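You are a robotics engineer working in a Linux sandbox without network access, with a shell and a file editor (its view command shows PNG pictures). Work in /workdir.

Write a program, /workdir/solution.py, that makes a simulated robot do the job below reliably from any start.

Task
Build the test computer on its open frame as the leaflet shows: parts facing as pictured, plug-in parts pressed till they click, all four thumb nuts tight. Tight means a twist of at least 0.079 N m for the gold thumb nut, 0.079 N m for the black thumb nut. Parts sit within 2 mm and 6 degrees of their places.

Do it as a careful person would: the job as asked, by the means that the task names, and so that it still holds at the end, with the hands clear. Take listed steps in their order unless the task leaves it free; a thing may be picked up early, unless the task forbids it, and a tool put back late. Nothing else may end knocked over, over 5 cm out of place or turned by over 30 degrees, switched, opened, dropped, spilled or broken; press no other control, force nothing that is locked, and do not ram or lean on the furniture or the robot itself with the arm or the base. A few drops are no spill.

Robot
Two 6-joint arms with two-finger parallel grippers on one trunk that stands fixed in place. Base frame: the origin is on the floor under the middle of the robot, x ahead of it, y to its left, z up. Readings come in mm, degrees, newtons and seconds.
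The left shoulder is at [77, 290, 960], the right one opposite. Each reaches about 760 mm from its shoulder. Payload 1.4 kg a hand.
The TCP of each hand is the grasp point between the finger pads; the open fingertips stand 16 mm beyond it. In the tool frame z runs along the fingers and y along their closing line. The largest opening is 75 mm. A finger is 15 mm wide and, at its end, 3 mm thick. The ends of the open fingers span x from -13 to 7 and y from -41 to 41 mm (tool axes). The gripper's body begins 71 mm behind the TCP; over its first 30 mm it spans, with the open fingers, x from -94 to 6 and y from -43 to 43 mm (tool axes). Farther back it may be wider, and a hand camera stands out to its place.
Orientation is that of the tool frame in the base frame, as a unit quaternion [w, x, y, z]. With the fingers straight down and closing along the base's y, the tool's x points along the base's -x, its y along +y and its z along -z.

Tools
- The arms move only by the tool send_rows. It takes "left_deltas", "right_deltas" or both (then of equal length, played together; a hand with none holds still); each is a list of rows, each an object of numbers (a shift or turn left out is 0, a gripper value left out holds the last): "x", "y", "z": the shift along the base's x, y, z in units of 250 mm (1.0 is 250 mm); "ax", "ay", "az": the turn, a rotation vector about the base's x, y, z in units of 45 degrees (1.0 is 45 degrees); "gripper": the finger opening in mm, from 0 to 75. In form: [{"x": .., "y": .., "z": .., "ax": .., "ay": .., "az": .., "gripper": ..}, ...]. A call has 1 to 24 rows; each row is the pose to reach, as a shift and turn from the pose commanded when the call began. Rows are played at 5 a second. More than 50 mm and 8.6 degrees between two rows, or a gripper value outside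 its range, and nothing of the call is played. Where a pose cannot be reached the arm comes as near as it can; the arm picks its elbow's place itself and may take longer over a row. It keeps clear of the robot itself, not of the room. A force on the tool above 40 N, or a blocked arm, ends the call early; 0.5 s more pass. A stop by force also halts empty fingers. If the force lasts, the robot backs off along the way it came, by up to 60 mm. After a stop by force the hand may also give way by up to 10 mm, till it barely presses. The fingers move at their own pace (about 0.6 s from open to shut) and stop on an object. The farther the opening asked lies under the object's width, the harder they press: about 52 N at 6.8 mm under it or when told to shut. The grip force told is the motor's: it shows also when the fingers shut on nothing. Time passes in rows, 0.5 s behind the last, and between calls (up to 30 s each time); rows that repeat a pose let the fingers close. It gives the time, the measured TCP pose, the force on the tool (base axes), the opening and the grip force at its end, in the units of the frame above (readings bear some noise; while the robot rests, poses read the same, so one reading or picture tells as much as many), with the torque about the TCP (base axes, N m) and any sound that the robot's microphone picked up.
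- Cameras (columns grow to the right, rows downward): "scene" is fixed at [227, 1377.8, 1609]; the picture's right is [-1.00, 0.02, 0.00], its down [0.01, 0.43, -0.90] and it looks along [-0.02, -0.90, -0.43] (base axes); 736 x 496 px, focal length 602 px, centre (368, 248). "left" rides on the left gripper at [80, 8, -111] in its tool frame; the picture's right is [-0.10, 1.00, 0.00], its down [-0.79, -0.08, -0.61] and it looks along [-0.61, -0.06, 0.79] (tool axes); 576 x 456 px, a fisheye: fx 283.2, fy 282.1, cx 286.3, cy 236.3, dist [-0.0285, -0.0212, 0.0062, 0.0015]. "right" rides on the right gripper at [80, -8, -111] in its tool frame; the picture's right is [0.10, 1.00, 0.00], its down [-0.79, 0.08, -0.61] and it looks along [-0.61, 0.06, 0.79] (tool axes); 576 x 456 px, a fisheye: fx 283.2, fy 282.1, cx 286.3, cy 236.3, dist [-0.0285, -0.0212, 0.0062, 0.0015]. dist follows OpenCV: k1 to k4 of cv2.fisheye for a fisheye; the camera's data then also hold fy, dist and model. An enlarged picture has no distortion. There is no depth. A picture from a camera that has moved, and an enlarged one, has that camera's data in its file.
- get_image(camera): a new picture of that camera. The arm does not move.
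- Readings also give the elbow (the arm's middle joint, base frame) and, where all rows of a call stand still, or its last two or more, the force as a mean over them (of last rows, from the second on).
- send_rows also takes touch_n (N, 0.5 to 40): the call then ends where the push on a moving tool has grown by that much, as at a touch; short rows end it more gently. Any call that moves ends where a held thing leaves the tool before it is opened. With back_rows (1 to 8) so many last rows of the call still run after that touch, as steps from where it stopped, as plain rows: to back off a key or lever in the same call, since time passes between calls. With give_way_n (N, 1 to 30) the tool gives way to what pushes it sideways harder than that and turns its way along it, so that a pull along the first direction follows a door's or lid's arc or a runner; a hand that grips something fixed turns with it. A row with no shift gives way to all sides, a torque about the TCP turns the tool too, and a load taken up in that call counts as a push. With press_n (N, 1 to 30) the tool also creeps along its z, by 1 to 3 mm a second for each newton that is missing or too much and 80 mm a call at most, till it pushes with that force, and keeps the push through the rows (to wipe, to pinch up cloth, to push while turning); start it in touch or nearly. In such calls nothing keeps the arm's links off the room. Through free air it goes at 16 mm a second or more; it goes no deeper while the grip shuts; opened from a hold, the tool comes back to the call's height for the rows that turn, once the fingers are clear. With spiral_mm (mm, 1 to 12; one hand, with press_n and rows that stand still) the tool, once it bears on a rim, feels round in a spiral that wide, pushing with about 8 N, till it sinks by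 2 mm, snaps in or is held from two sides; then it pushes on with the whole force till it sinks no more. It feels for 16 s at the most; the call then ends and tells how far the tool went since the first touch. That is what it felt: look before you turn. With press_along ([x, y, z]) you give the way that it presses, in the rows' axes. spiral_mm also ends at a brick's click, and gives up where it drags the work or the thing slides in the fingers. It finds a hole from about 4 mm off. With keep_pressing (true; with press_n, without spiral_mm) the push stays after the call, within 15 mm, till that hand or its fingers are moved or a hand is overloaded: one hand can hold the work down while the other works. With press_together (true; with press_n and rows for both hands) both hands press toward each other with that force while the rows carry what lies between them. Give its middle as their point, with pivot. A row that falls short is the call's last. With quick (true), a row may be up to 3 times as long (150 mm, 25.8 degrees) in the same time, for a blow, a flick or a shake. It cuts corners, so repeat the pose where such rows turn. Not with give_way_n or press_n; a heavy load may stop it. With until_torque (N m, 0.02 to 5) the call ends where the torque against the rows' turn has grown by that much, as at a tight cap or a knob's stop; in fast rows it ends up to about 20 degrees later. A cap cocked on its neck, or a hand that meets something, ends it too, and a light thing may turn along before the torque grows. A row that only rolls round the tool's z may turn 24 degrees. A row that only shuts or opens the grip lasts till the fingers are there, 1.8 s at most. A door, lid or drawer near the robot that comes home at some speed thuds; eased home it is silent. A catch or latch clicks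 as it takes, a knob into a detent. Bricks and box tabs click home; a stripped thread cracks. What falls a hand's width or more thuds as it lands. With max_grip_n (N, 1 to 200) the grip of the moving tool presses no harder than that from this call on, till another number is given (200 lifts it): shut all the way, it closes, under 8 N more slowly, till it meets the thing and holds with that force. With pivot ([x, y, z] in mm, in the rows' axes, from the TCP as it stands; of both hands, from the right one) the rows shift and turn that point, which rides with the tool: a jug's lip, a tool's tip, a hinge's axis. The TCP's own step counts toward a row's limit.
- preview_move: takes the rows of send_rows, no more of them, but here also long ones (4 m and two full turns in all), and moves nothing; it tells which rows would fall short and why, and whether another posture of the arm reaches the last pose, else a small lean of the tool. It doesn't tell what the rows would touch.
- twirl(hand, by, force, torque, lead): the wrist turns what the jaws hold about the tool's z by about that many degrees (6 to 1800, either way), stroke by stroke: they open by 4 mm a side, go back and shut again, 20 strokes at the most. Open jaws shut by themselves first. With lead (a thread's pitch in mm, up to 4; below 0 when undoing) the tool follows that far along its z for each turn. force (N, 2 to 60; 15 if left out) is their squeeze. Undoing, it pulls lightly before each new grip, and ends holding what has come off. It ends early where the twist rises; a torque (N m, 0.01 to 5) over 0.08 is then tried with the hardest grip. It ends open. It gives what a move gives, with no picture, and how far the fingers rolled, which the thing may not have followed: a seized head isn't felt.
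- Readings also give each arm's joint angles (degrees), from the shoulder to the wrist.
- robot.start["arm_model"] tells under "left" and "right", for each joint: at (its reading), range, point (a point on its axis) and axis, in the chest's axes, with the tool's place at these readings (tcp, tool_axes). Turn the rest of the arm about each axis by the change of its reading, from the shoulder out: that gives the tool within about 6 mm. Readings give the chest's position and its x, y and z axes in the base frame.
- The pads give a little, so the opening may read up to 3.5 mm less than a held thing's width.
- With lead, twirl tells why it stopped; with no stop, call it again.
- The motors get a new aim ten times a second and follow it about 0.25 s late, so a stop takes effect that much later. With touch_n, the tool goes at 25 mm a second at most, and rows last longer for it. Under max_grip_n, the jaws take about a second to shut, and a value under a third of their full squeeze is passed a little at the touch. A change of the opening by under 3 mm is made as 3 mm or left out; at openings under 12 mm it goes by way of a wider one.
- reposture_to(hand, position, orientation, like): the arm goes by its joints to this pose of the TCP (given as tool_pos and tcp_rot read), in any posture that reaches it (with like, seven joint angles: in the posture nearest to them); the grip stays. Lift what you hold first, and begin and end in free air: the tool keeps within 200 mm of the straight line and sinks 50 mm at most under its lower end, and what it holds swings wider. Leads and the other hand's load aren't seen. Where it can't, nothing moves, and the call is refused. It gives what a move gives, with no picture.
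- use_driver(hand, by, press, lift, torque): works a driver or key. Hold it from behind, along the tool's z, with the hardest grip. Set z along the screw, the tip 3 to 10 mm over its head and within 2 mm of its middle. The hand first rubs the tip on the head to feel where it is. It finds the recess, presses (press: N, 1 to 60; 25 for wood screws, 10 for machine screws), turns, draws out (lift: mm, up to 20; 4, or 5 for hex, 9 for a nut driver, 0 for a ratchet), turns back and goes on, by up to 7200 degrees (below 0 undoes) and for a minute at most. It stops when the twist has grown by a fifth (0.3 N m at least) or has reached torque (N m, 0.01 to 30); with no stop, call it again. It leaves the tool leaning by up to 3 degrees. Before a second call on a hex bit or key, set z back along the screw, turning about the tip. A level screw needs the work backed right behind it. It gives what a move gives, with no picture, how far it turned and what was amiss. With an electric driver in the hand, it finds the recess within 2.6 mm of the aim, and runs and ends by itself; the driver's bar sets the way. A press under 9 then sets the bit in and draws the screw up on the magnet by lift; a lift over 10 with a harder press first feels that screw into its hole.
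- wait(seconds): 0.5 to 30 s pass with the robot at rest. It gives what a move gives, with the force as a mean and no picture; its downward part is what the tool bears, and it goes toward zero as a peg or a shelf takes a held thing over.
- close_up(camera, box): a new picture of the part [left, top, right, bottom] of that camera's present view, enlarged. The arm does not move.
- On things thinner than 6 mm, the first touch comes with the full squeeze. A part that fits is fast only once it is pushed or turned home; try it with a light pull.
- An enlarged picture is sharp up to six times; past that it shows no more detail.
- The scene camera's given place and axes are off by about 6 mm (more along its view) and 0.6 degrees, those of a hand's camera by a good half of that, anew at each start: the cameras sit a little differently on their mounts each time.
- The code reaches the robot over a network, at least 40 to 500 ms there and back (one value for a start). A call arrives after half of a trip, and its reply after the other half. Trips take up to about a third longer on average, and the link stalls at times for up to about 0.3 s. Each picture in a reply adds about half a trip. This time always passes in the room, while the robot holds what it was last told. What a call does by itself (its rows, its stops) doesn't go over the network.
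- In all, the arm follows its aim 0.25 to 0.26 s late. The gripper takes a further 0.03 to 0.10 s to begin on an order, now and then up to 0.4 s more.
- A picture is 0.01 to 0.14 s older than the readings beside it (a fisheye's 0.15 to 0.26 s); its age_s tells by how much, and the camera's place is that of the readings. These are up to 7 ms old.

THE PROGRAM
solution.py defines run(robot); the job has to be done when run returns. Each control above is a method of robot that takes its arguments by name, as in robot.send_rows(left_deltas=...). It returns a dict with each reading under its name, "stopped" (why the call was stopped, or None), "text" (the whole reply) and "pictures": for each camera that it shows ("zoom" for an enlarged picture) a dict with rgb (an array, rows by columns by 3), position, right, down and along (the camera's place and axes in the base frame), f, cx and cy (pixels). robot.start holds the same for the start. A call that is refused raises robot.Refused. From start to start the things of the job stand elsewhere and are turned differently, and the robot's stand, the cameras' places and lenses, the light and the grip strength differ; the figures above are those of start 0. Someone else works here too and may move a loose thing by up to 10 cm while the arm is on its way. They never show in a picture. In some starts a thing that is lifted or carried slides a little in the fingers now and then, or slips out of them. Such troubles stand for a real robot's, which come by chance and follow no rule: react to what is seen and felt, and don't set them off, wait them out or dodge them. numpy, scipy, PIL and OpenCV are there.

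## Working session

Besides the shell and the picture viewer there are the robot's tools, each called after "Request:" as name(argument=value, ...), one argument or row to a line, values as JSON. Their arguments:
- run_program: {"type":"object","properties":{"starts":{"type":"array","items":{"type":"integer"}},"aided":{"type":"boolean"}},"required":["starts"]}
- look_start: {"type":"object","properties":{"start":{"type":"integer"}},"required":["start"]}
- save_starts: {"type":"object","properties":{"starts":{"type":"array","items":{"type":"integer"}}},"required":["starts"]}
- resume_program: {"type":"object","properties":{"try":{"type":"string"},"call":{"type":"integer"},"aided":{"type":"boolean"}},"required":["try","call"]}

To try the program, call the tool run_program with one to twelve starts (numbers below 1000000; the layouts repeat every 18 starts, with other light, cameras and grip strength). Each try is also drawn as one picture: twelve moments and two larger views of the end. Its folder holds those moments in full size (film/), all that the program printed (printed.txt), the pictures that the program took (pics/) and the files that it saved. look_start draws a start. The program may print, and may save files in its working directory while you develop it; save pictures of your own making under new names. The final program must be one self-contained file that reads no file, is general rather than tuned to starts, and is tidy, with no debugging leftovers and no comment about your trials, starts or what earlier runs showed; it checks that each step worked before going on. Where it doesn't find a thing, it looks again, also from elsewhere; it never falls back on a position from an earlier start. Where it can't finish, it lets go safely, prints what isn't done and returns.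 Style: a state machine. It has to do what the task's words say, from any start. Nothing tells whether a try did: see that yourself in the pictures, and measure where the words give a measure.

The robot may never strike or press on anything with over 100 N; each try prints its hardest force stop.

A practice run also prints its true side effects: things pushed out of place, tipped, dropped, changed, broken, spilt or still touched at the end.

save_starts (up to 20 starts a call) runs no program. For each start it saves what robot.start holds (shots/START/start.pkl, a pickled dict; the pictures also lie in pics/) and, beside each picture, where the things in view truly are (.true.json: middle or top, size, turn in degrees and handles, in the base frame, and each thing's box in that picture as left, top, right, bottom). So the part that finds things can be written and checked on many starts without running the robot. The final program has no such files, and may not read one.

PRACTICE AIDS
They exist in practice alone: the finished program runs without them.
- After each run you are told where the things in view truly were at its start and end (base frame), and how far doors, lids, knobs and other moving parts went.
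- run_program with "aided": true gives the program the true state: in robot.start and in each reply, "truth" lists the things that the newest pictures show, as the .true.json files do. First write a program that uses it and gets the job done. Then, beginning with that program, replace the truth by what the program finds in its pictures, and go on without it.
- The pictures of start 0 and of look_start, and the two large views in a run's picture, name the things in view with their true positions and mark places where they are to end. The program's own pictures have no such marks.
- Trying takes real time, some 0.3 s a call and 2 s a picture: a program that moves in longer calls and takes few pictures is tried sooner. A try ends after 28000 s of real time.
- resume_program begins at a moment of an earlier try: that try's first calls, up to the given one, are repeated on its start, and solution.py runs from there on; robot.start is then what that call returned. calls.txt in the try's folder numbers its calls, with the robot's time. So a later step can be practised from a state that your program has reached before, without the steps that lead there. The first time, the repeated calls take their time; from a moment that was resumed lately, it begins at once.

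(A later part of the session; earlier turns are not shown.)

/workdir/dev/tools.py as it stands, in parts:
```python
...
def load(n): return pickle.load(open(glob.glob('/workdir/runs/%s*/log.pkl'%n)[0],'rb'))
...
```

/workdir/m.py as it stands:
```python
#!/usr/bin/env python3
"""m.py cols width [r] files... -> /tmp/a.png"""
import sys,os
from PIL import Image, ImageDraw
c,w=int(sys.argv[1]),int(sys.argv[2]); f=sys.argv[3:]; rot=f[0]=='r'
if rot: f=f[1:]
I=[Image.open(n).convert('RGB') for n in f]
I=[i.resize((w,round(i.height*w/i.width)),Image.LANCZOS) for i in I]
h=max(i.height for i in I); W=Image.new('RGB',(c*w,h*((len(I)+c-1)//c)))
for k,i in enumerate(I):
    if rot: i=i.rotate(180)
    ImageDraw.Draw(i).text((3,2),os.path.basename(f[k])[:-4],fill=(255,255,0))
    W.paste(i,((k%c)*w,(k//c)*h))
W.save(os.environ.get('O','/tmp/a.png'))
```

```bash
cd /workdir && grep -n "def fan_model" -A22 src/d_models.py; grep -n "fan" runs/056_start69/printed.txt | grep -v "^.*coax\|checkpoint" | cut -c1-150 | head -90
```

```text
168:def fan_model():
169-    """Origin: the fan's middle. The grille with the bright hub faces -x."""
170-    solids = [box((-12.5, 12.5), (-40, 40), (-40, 40), (46, 48, 48))]
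171-    for side, hub in ((-1, SILVER), (1, (46, 48, 48))):
172-        face = pose((12.5 * side, 0, 0), ry(90 * side))
173-        solids += [rod(0, 0, 75, (0, 0.02), None, face, sharp=False), rod(0, 0, 27.6, (0, 0.5), hub, face, sharp=side < 0)]
174-        solids += [rod(i * 35.4, j * 35.4, 6, (0, 0.05), SILVER, face, sides=10) for i in (1, -1) for j in (1, -1)]
175-    return Shape(solids)
176-
177-
178-def board_tray_model():
179-    """Origin: on the bench under the middle of the mainboard."""
180-    return Shape([box((-192.9, 73), (-104, 104), (0, 4), TRAY), *(box((-60, 60), span(side * 50, 18), (4, 19.9), TRAY) for side in (1, -1)),
181-                  box(span(-150, 22), span(60, 22), (4, 16), TRAY),
182-                  *(box(span(-150, 24), span(-35 + side * 28.3, 15.5), (4, 16), TRAY) for side in (1, -1))])
183-
184-
185-HOLDERS = {"near memory": (-115.2, 30, 8.3, 140, 12), "far memory": (-72.3, 30, 8.3, 140, 12),
186-           "power": (-93.2, -87.2, 57.3, 15, 13.2), "drive": (32, -33, 77, 14.3, 24.4),
187-           "card": (52, -97.3, 92, 8.3, 12.3), "fan": (-11.2, 60, 32, 87, 15.8), "cooler": (102, 60, 44, 44, 14.7)}
188-
189-
190-def rack_model():
68:028 meas fan           BAD q0.12 s0.06 c0.22 n541 su0.2 tw[ 0.1 -0.2  0.  -0.   0.2  0.1] @[ 510.7 -181.1  784. ]
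70:guess fan 1.05 [ 788.05 -183.57  763.54]
71:guess fan 1.21 [ 778.   -181.16  767.54]
73:030 iden fan           ok  q0.79 s0.84 c0.75 n336 su0.4 tw[-0.1  1.5 -0.5  0.8  0.  -0.7] @[ 800.2 -178.6  752. ]
269:choose fan
274:090 meas fan*          ok  q0.73 s0.71 c0.76 n419 su3.6 tw[25.3  2.7 -1.3 -0.4  0.4  0.1] @[ 826.1 -176.5  750.1]
275:choose fan
280:091 meas fan*          ok  q0.75 s0.82 c0.68 n302 su1.7 tw[-10.9  -2.4  -1.1  -0.   -0.3  -2.6] @[ 814.1 -179.2  748.3]
282:092 meas fan           ok  q0.72 s0.79 c0.66 n326 su1.5 tw[-11.5  -0.9   0.1   0.3  -0.6  -0.9] @[ 793.5 -205.9  749.5]
283:choose fan
287:093 meas fan           ok  q0.79 s0.78 c0.80 n593 su3.7 tw[ 5.5  3.3  4.6  0.2 -0.4  0.3] @[ 799.3 -202.6  754.1]
289:094 meas fan           ok  q0.79 s0.82 c0.75 n389 su3.7 tw[14.7 23.6 -2.6 -0.1  0.6 -0.2] @[ 789.7 -221.4  746.8]
290:choose fan
294:095 meas fan           ok  q0.77 s0.78 c0.77 n488 su2.8 tw[ 1.7  3.3 -1.1  0.3 -0.   0.5] @[ 791.9 -219.   747.8]
296:096 meas fan           ok  q0.80 s0.83 c0.77 n366 su5.1 tw[19.2 37.5  0.5 -0.   0.   0.4] @[ 789.2 -222.5  749.3]
297:choose fan
302:097 meas fan           ok  q0.78 s0.78 c0.78 n494 su2.6 tw[ 2.2  2.8 -0.6  0.3 -0.2  0.4] @[ 790.4 -221.3  748.3]
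304:098 meas fan           ok  q0.81 s0.82 c0.79 n366 su5.5 tw[18.1 41.4  0.2  0.1  0.   0.5] @[ 788.1 -223.6  749. ]
305:choose fan
309:099 meas fan           ok  q0.72 s0.63 c0.82 n518 su1.2 tw[ 0.2  1.1  0.3 -0.1  0.1  0. ] @[ 787.5 -224.3  749.1]
311:100 meas fan           ok  q0.77 s0.73 c0.81 n448 su1.2 tw[ 5.4  7.5  1.1 -0.1 -0.   1. ] @[ 770.4 -257.5  749.9]
312:choose fan
317:101 meas fan           ok  q0.71 s0.65 c0.77 n494 su4.8 tw[ 5.8  2.3 -0.2 -0.1 -0.  -0. ] @[ 775.6 -255.5  748.8]
319:102 meas fan           ok  q0.80 s0.80 c0.80 n388 su4.3 tw[30.  18.8 -0.   0.1 -0.1 -0.7] @[ 780.  -281.2  749. ]
320:choose fan
324:103 meas fan           ok  q0.82 s0.85 c0.80 n456 su1.9 tw[ 0.8  1.5 -1.4  0.5 -0.1  0.3] @[ 779.8 -280.5  747.4]
326:104 meas fan           ok  q0.82 s0.85 c0.79 n416 su0.8 tw[ 4.9  1.9 -0.1  0.5 -0.4  0.3] @[ 769.9 -293.1  748.8]
327:choose fan
331:105 meas fan           ok  q0.80 s0.83 c0.78 n397 su2.0 tw[ 1.6  1.9 -1.1  0.1  0.2  0.1] @[ 771.3 -291.3  747.7]
334:106 meas fan           ok  q0.82 s0.84 c0.80 n346 su0.6 tw[ 3.2 -0.8 -0.8 -0.2 -0.  -0.5] @[ 753.2 -320.8  747.9]
335:choose fan
340:107 meas fan           ok  q0.75 s0.74 c0.77 n361 su2.1 tw[ 2.1  1.6  0.7 -0.1  0.1 -0.1] @[ 755.5 -319.2  749.2]
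343:108 meas fan           ok  q0.75 s0.75 c0.76 n357 su0.7 tw[ 4.8 -1.4  0.7 -0.1  0.1 -0.2] @[ 744.8 -341.4  749.2]
344:choose fan
349:109 meas fan           ok  q0.70 s0.71 c0.69 n407 su2.9 tw[ 4.   3.9  2.2  0.3 -0.4  0.6] @[ 748.5 -337.4  750.9]
351:110 meas fan           BAD q0.18 s0.12 c0.26 n406 su4.4 tw[ 24.6  15.1   2.5   0.8  -0.  -23.1] @[ 729.6 -389.9  751.2]
355:guess fan 1.12 [ 730.9  -348.26  756.  ]
356:guess fan 1.3 [ 734.57 -348.15  759.23]
358:112 iden fan           ok  q0.78 s0.78 c0.79 n421 su0.8 tw[ 2.2  3.3 -2.6  1.2  0.9  0.5] @[ 737.5 -345.4  750.6]
359:choose fan
364:113 meas fan           ok  q0.72 s0.75 c0.69 n334 su2.0 tw[ 4.3 -0.9 -0.1 -0.1 -0.3  0. ] @[ 741.8 -346.5  750.8]
367:114 meas fan           ok  q0.72 s0.73 c0.70 n355 su1.5 tw[11.3 -0.8 -0.4 -0.2 -0.7 -0.4] @[ 716.3 -405.8  750.5]
368:choose fan
373:115 meas fan           ok  q0.71 s0.75 c0.67 n420 su1.7 tw[-0.6  1.8 -0.4 -0.   0.3  0.3] @[ 715.4 -403.9  750.3]
375:116 meas fan           ok  q0.75 s0.78 c0.72 n344 su6.2 tw[48.6 13.3  0.1 -0.1 -0.1 -0.1] @[ 718.6 -406.7  750.8]
376:choose fan
380:117 meas fan           ok  q0.71 s0.76 c0.68 n433 su1.9 tw[-1.4  2.1  0.3  0.   0.3  0.2] @[ 715.6 -404.9  750.8]
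382:118 meas fan           ok  q0.76 s0.79 c0.72 n336 su1.9 tw[14.8  5.2  0.3 -0.1 -0.2 -2.3] @[ 684.8 -414.8  750.8]
383:choose fan
387:119 meas fan           ok  q0.77 s0.78 c0.76 n418 su0.5 tw[-0.6 -0.3 -0.1 -0.   0.1  0. ] @[ 683.7 -415.2  750.4]
389:120 meas fan           ok  q0.74 s0.76 c0.71 n444 su1.0 tw[ 2.6 -2.9  1.7 -0.  -0.1 -3.9] @[ 562.6 -422.9  752.2]
390:choose fan
394:121 meas fan           ok  q0.70 s0.72 c0.69 n360 su1.5 tw[-2.3  1.1  0.3  0.2  0.2 -0. ] @[ 559.3 -421.4  751.2]
396:122 meas fan           ok  q0.73 s0.76 c0.69 n438 su0.7 tw[ 3.2 -1.2  1.  -0.3 -0.1  0.6] @[ 443.2 -421.2  751.9]
397:choose fan
401:123 meas fan           ok  q0.69 s0.65 c0.72 n649 su2.6 tw[-3.9  1.4  1.8  0.7  0.  -0.2] @[ 438.7 -419.6  753.1]
404:124 meas fan           ok  q0.73 s0.73 c0.74 n281 su1.1 tw[-1.2 -1.7 -0.8  3.4 -1.8 -0.2] @[ 440.6 -353.9  783.2]
405:choose fan pick right 25.87 38.4 [ 0.03  0.06 -1.  ] [ 440.64 -353.67  783.38]
407:125 meas fan           ok  q0.65 s0.58 c0.73 n424 su1.3 tw[-0.1 -1.2 -0.2 -2.4 -0.   0.2] @[ 440.5 -354.9  783.2]
408:126 meas fan           ok  q0.64 s0.63 c0.64 n460 su1.9 tw[-0.2 -1.1 -0.7 -0.2  0.1 -0. ] @[ 440.3 -355.8  782.6]
411:choose fan put_down right 24.19 38.4 [-0. -0. -1.] [ 430. -420.  780.]
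413:127 meas fan           ok  q0.65 s0.83 c0.50 n461 su1.3 tw[ 0.2  0.9 -0.6 -1.2 -0.4  0. ] @[ 430.2 -420.9  802.1]
414:choose fan pick right 11.36 38.4 [ 0.   -0.5  -0.87] [ 429.09 -418.25  780.  ]
416:128 meas fan           ok  q0.84 s0.89 c0.79 n343 su1.5 tw[ 1.   1.  -2.1  0.1  0.   0.1] @[ 430.1 -417.2  777.9]
417:129 meas fan           ok  q0.85 s0.89 c0.80 n349 su0.6 tw[-0.3 -0.5 -0.2 -0.   0.   0. ] @[ 429.3 -418.4  778.9]
420:choose fan deliver right 4.52 38.4 [-0.06  0.49 -0.87] [405.19  47.72 838.05]
424:131 meas fan           ok  q0.76 s0.74 c0.78 n323 su1.1 tw[-0.  -0.7  0.7 -0.   0.5 -0.4] @[398.6  45.7 873.3]
427:133 meas fan           ok  q0.79 s0.75 c0.83 n315 su0.4 tw[ 0.  -0.2  0.2  0.   0.   0. ] @[404.5  46.2 858.9]
434:135 meas fan           ok  q0.77 s0.72 c0.82 n298 su0.3 tw[ 0.1 -0.1  0.1  0.   0.  -0. ] @[406.2  45.1 854.9]
436:137 meas fan           ok  q0.66 s0.65 c0.68 n600 su2.1 tw[-0.6 -0.8  0.2 -0.7  0.   0.6] @[405.7  44.8 855. ]
440:139 meas fan           ok  q0.74 s0.68 c0.80 n327 su0.5 tw[ 0.  -0.  -0.  -0.1 -0.1  0.1] @[405.3  46.4 857.8]
442:141 meas fan           ok  q0.66 s0.63 c0.69 n615 su1.1 tw[-0.3 -0.1 -0.1 -0.1 -0.1  0. ] @[405.   46.3 857.7]
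452:143 meas fan           ok  q0.75 s0.69 c0.82 n326 su1.9 tw[-0.2  1.1  0.5  0.2  0.1  0.1] @[405.5  47.3 855.2]
454:145 meas fan           ok  q0.65 s0.62 c0.68 n607 su1.1 tw[-0.4  0.2  0.1 -0.3 -0.1  0. ] @[405.1  47.6 855.3]
458:147 meas fan           ok  q0.75 s0.70 c0.81 n325 su1.6 tw[-0.   0.7  0.2  0.3  0.1  0.1] @[404.7  47.  857.5]
460:149 meas fan           ok  q0.64 s0.60 c0.67 n603 su0.5 tw[-0.1  0.  -0.1 -0.3 -0.  -0.1] @[404.6  46.9 857.4]
470:151 meas fan           ok  q0.72 s0.66 c0.79 n323 su2.1 tw[-0.1  0.  -4.5  0.1  0.4 -1.2] @[404.8  47.8 838.9]
472:153 meas fan           ok  q0.67 s0.66 c0.67 n426 su1.9 tw[-0.1  0.5 -0.6 -0.2 -0.4 -0.3] @[404.7  48.2 838.5]
476:155 meas fan           ok  q0.72 s0.67 c0.77 n395 su1.7 tw[-0.2  0.3 -0.4  0.  -0.1 -0. ] @[404.6  48.4 838.1]
485:157 meas fan           ok  q0.75 s0.71 c0.79 n381 su2.4 tw[-0.3  1.1 -4.7 -1.3 -0.5 -1.3] @[404.6  48.8 838.7]
489:159 meas fan           ok  q0.59 s0.59 c0.59 n467 su2.8 tw[-0.  -0.3 -0.2  1.2  0.2 -0.4] @[404.6  48.4 838.5]
498:161 meas fan           ok  q0.60 s0.62 c0.59 n461 su3.0 tw[-0.3  0.7 -4.5 -0.2 -0.7 -1.7] @[404.6  48.2 838.9]
502:163 meas fan           ok  q0.77 s0.75 c0.78 n322 su1.4 tw[ 0.2  0.  -1.1  0.1  0.3  0.1] @[404.8  48.2 838. ]
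512:165 meas fan           ok  q0.78 s0.75 c0.80 n335 su2.5 tw[-0.3  0.2 -5.6 -0.1 -0.5 -1.3] @[404.9  47.6 837.8]
516:167 meas fan           ok  q0.76 s0.74 c0.79 n327 su1.0 tw[ 0.1  0.2 -0.1 -0.   0.1 -0.1] @[405.   47.7 837.7]
526:169 meas fan           ok  q0.78 s0.76 c0.80 n334 su2.5 tw[-0.2  0.4 -5.6 -0.3 -0.5 -1.3] @[405.   47.7 837.9]
530:171 meas fan           ok  q0.77 s0.74 c0.79 n328 su0.8 tw[ 0.1  0.1 -0.2  0.1  0.  -0.1] @[405.1  47.7 837.7]
540:173 meas fan           ok  q0.79 s0.77 c0.80 n332 su2.4 tw[-0.2  0.5 -5.4 -0.4 -0.4 -1.3] @[405.2  47.8 838.1]
544:175 meas fan           ok  q0.79 s0.78 c0.80 n333 su0.7 tw[-0.  -0.  -0.4  0.1 -0.  -0.1] @[405.1  47.7 837.7]
554:177 meas fan           ok  q0.77 s0.74 c0.80 n335 su2.3 tw[-0.2  0.5 -5.  -0.5 -0.5 -1.3] @[405.2  47.7 838.5]
```

```bash
cd /workdir && cd runs/056_start69 && ../../m.py 4 380 m030.jpg m091.jpg m094.jpg m097.jpg m110.jpg m112.jpg m121.jpg m123.jpg m124.jpg m125.jpg m128.jpg m151.jpg
```

```text
(no output)
```

View /tmp/a.png

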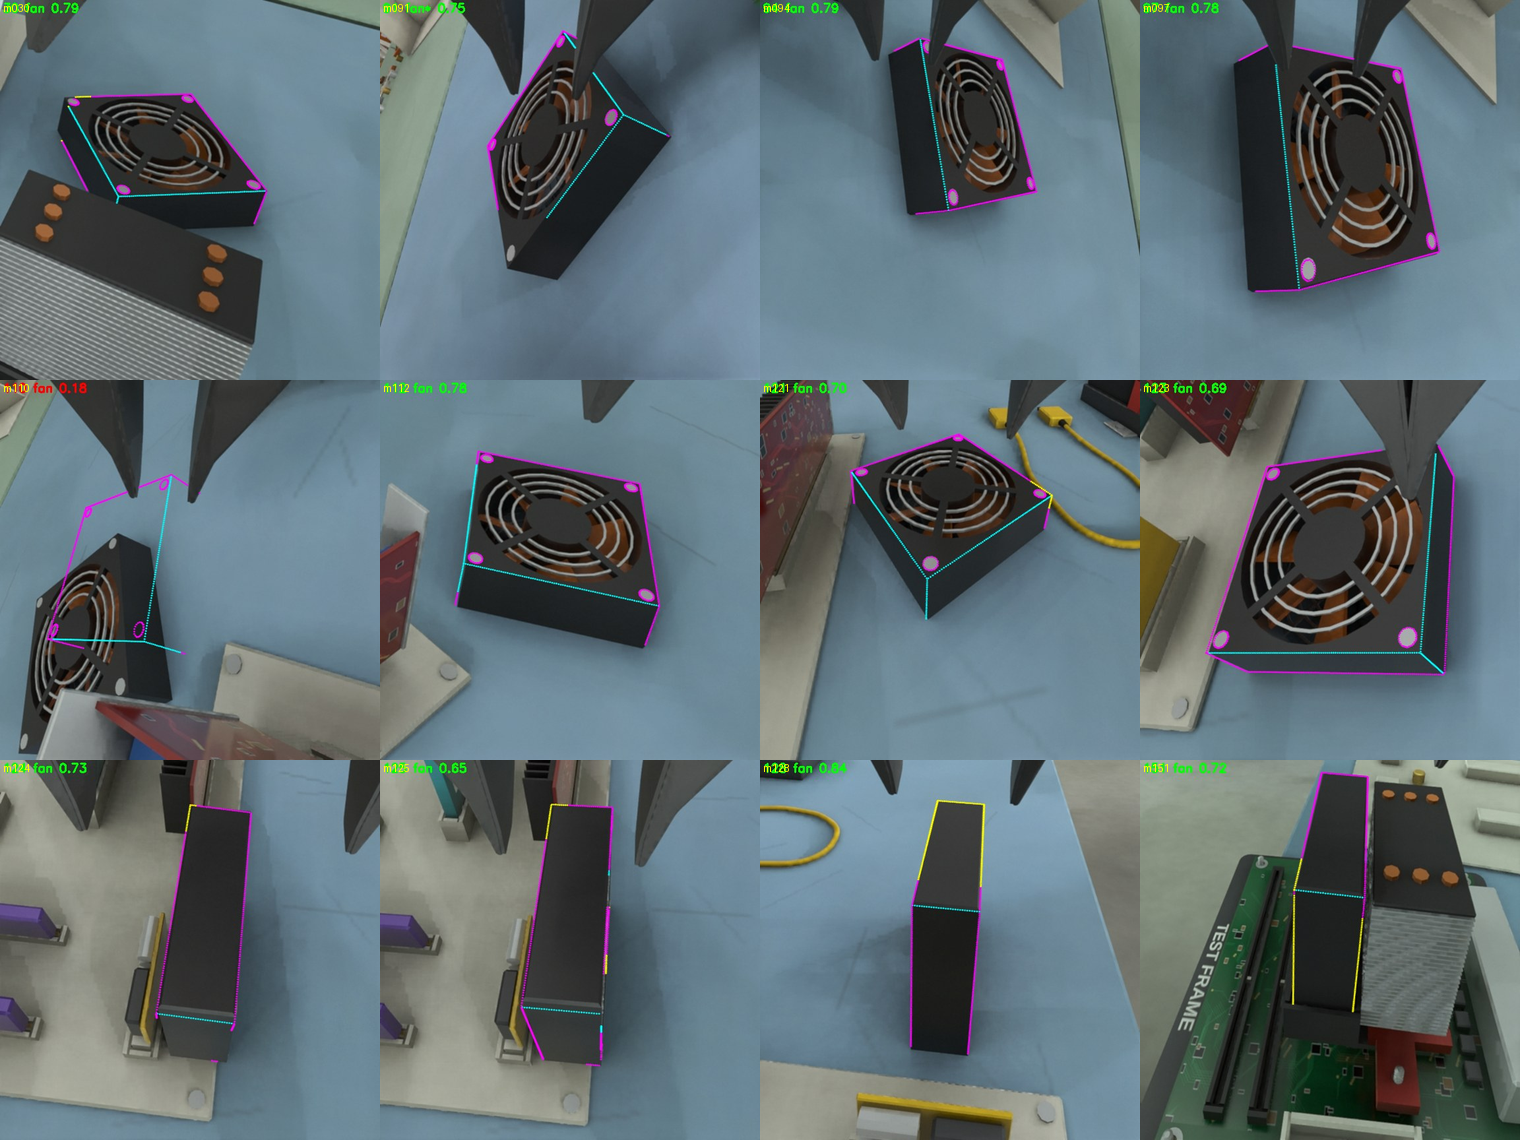

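```bash
cd /workdir && ls runs/055_start45 | grep -v "^ck\|^m[0-9]" ; ls runs/055_start45/pics | head -5; ls runs/055_start45/film | head -30; for n in 0 3 4 6 7 9 13 15 17 2; do python3 - <<EOF
import json,glob
for f in sorted(glob.glob('/workdir/shots/$n/pics/*.true.json')):
    d=json.load(open(f))
    L=d if isinstance(d,list) else d.get('things',d)
    t=[x for x in L if 'fan' in x.get('name','')]
    if t: print($n,{k:v for k,v in t[0].items() if k!='box'}); break
EOF
done
```

```text
calls.txt
film
film.png
pics
printed.txt
solution.py
000_left.json
000_left.png
000_right.json
000_right.png
000_scene.json
00_0s.png
01_81s.png
02_180s.png
03_365s.png
04_699s.png
05_965s.png
06_1324s.png
07_1809s.png
08_2472s.png
09_2894s.png
10_3383s.png
11_3829s.png
0 {'name': 'cooler fan', 'centre': [432.0, -299.0, 755.0], 'size': [80.0, 25.0, 80.0], 'yaw': -7.0, 'tilt': 93, 'foot_top_z': [740.0, 769.0]}
3 {'name': 'cooler fan', 'centre': [397.0, -178.0, 754.0], 'size': [80.0, 25.0, 80.0], 'yaw': 84.0, 'tilt': 85, 'foot_top_z': [738.0, 771.0]}
4 {'name': 'cooler fan', 'centre': [335.0, -436.0, 752.0], 'size': [80.0, 25.0, 80.0], 'yaw': 166.0, 'tilt': 90, 'foot_top_z': [740.0, 765.0]}
6 {'name': 'cooler fan', 'centre': [534.0, -427.0, 752.0], 'size': [80.0, 25.0, 80.0], 'yaw': -5.0, 'tilt': 90, 'foot_top_z': [740.0, 765.0]}
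7 {'name': 'cooler fan', 'centre': [524.0, -262.0, 755.0], 'size': [80.0, 25.0, 80.0], 'yaw': -127.0, 'tilt': 89, 'foot_top_z': [740.0, 769.0]}
9 {'name': 'cooler fan', 'centre': [712.0, -278.0, 756.0], 'size': [80.0, 25.0, 80.0], 'yaw': -9.0, 'tilt': 89, 'foot_top_z': [740.0, 772.0]}
13 {'name': 'cooler fan', 'centre': [453.0, -386.0, 752.0], 'size': [80.0, 25.0, 80.0], 'yaw': -135.0, 'tilt': 90, 'foot_top_z': [740.0, 765.0]}
15 {'name': 'cooler fan', 'centre': [791.0, -180.0, 752.0], 'size': [80.0, 25.0, 80.0], 'yaw': -145.0, 'tilt': 90, 'foot_top_z': [740.0, 765.0]}
17 {'name': 'cooler fan', 'centre': [356.0, -21.0, 752.0], 'size': [80.0, 25.0, 80.0], 'yaw': 92.0, 'tilt': 90, 'foot_top_z': [740.0, 765.0]}
2 {'name': 'cooler fan', 'centre': [552.0, -230.0, 784.0], 'size': [80.0, 25.0, 80.0], 'yaw': -90.0, 'tilt': 0, 'foot_top_z': [744.0, 824.0]}
```

```bash
cd /workdir && for r in runs/045_start22 runs/049* runs/050* runs/052* runs/054* runs/055*; do echo "$r $(grep -c 'tipped' $r/printed.txt) $(awk '/checkpoint.* deliver fan/{f=1} /checkpoint.* accept fan/{f=0} f' $r/printed.txt | grep -c 'snap.\]')  $(grep -c 'checkpoint.*press fan' $r/printed.txt)"; done; awk '/checkpoint 559 /{f=1} /checkpoint 615 /{f=0} f' runs/056_start69/printed.txt | grep -v " meas " | cut -c1-160;  awk '/checkpoint.* deliver fan/{f=1} /checkpoint.* accept fan/{f=0} f' runs/055_start45/printed.txt | grep -v " meas " | cut -c1-160
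```

```text
runs/045_start22 1 1  0
runs/049_start23 0 0  0
runs/049_start24 1 2  1
runs/050_start25 0 0  0
runs/050_start28 0 0  0
runs/052_start26 0 3  0
runs/052_start51 0 0  0
runs/054_start19 0 0  0
runs/054_start30 0 1  1
runs/055_start45 1 1  1
runs/055_start52 0 1  1
== checkpoint 559 press fan t=1356 real=1608
press 14 33.13 -1.56 [-1.76  1.71  0.16] [0.43 0.59 0.07] [-2.   1.1 13.3] 
press 21 33.13 -2.41 [-2.56  1.11 -0.4 ] [ 0.36  0.51 -0.02] [-0.5  0.1 21.1] 
press 27 33.13 -2.33 [-2.52  1.55 -0.88] [ 0.36  0.51 -0.02] [-2.1  1.8 25.8] 
press 31 33.13 -4.09 [-4.46  2.69 -6.24] [1.1  1.36 0.05] [-2.7  2.5 28.9] 
press 35 33.13 -3.91 [-4.33  3.19 -6.52] [1.03 1.28 0.05] [-2.9  2.  28.4] 
press 36 33.13 -4.15 [-4.52  2.67 -6.27] [1.35 1.15 0.01] [-2.7  1.  29.5] 
== checkpoint 576 check fan t=1409 real=1687
inspect [0.97 0.44] -0.34 1.73
== checkpoint 578 press fan t=1411 real=1690
press 14 34.75 0.02 [-0.28  2.62  0.96] [0.48 0.24 0.12] [-0.5  0.5 13.3] 
press 21 34.75 -0.63 [-0.87  2.1   0.22] [ 0.51  0.02 -0.1 ] [-1.2  0.3 20.8] 
press 27 34.75 -1.11 [-1.44  2.81 -0.48] [0.82 0.27 0.04] [-1.2  1.3 26.2] 
press 31 34.75 -1.64 [-2.19  4.48 -5.43] [1.24 0.75 0.08] [-2.3  0.9 28.2] 
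press 35 34.75 -2.27 [-2.76  3.84 -5.75] [ 1.14  0.74 -0.05] [-2.   1.1 28. ] 
   #591 send_rows [] stopped in row 14 (left hand): the arm was blocked (hand on something outside); the commanded pose is now the measured one []
== checkpoint 594 check fan t=1451 real=1758
inspect [1.33 0.88] 0.73 1.4
== checkpoint 596 press fan t=1453 real=1762
press 14 35.57 -0.66 [-0.69  0.23  0.64] [ 0.29  0.32 -0.16] [-0.9  0.9 13.4] 
press 21 35.57 -0.15 [-0.26  0.99  0.24] [ 0.22  0.08 -0.04] [-1.6  0.5 20.7] 
press 27 35.57 -0.79 [-1.02  1.93 -1.08] [ 0.31  0.16 -0.13] [-1.9  0.8 25.3] 
press 31 35.57 -2.22 [-2.5   1.95 -5.64] [ 0.82  0.76 -0.18] [-2.3  2.1 27.9] 
press 35 35.57 -1.94 [-2.35  3.12 -6.09] [ 0.75  0.68 -0.08] [-2.   1.8 35.1] 
press 36 35.57 -2.72 [-3.    1.88 -6.03] [ 1.07  0.54 -0.29] [-1.9  1.3 35.5] 
   #610 send_rows [] stopped in row 7 (left hand): the arm was blocked (hand on something outside); the commanded pose is now the measured one []
== checkpoint 613 check fan t=1496 real=1833
inspect [1.09 0.44] -0.44 -0.07
== checkpoint 911 deliver fan t=2361 real=3803
hover [-0.26  0.42] 21.88 22.24 [ 0.14 -0.2   0.74 -0.79  0.17 -0.  ]
lower [0.74 0.84] [16.49 16.86] [ 0.3  0.  -0.2] 
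bear 4.0 [ 0.54 -0.19] [14.96 15.01] [ 1.5 -0.1  2.2] 
lower [1.31 0.91] [ 9.91 10.49] [0.4 0.  0.9] 
== checkpoint 922 check fan t=2399 real=3861
inspect [-0.21 -0.13] 1.93 2.34
== checkpoint 924 press fan t=2401 real=3865
press [ -0.09   0.03 -14.  ] [-1.88 -2.35 -0.46] [-0.24  0.22 -0.3 ] [ 1.3 -0.2 12.8] 
press [ -0.13   0.04 -21.  ] [-2.55 -1.6  -2.69] [-0.14  0.61 -0.29] [ 0.   0.  19.8] 
   #935 send_rows ['heard: snap'] None []
press [ -0.15   0.05 -25.04] [-4.21 -1.83 -5.63] [-0.03  1.01 -0.35] [-0.2  0.4 24.6] heard: snap
== checkpoint 937 check fan t=2434 real=3910
swinging [-0.02  0.34 -0.68  0.38 -0.09 -0.01]
inspect [-0.26  0.07] 1.07 1.25
```

```bash
cd /workdir && ls && wc -l src/*.py
```

```text
dev
dump.py
lib.py
m.py
mk.py
old
p.sh
pics
q.sh
runs
shots
sims.sh
solution.py
src
start0
tab.py
   149 src/a_geom.py
    84 src/b_kin.py
   544 src/c_vision.py
   212 src/d_models.py
   114 src/d_parts.py
   184 src/e_world.py
   245 src/f_arm.py
   440 src/g_sight.py
   546 src/h_plan.py
   253 src/h_slide.py
   749 src/i_skills.py
   245 src/j_job.py
  3765 total
```

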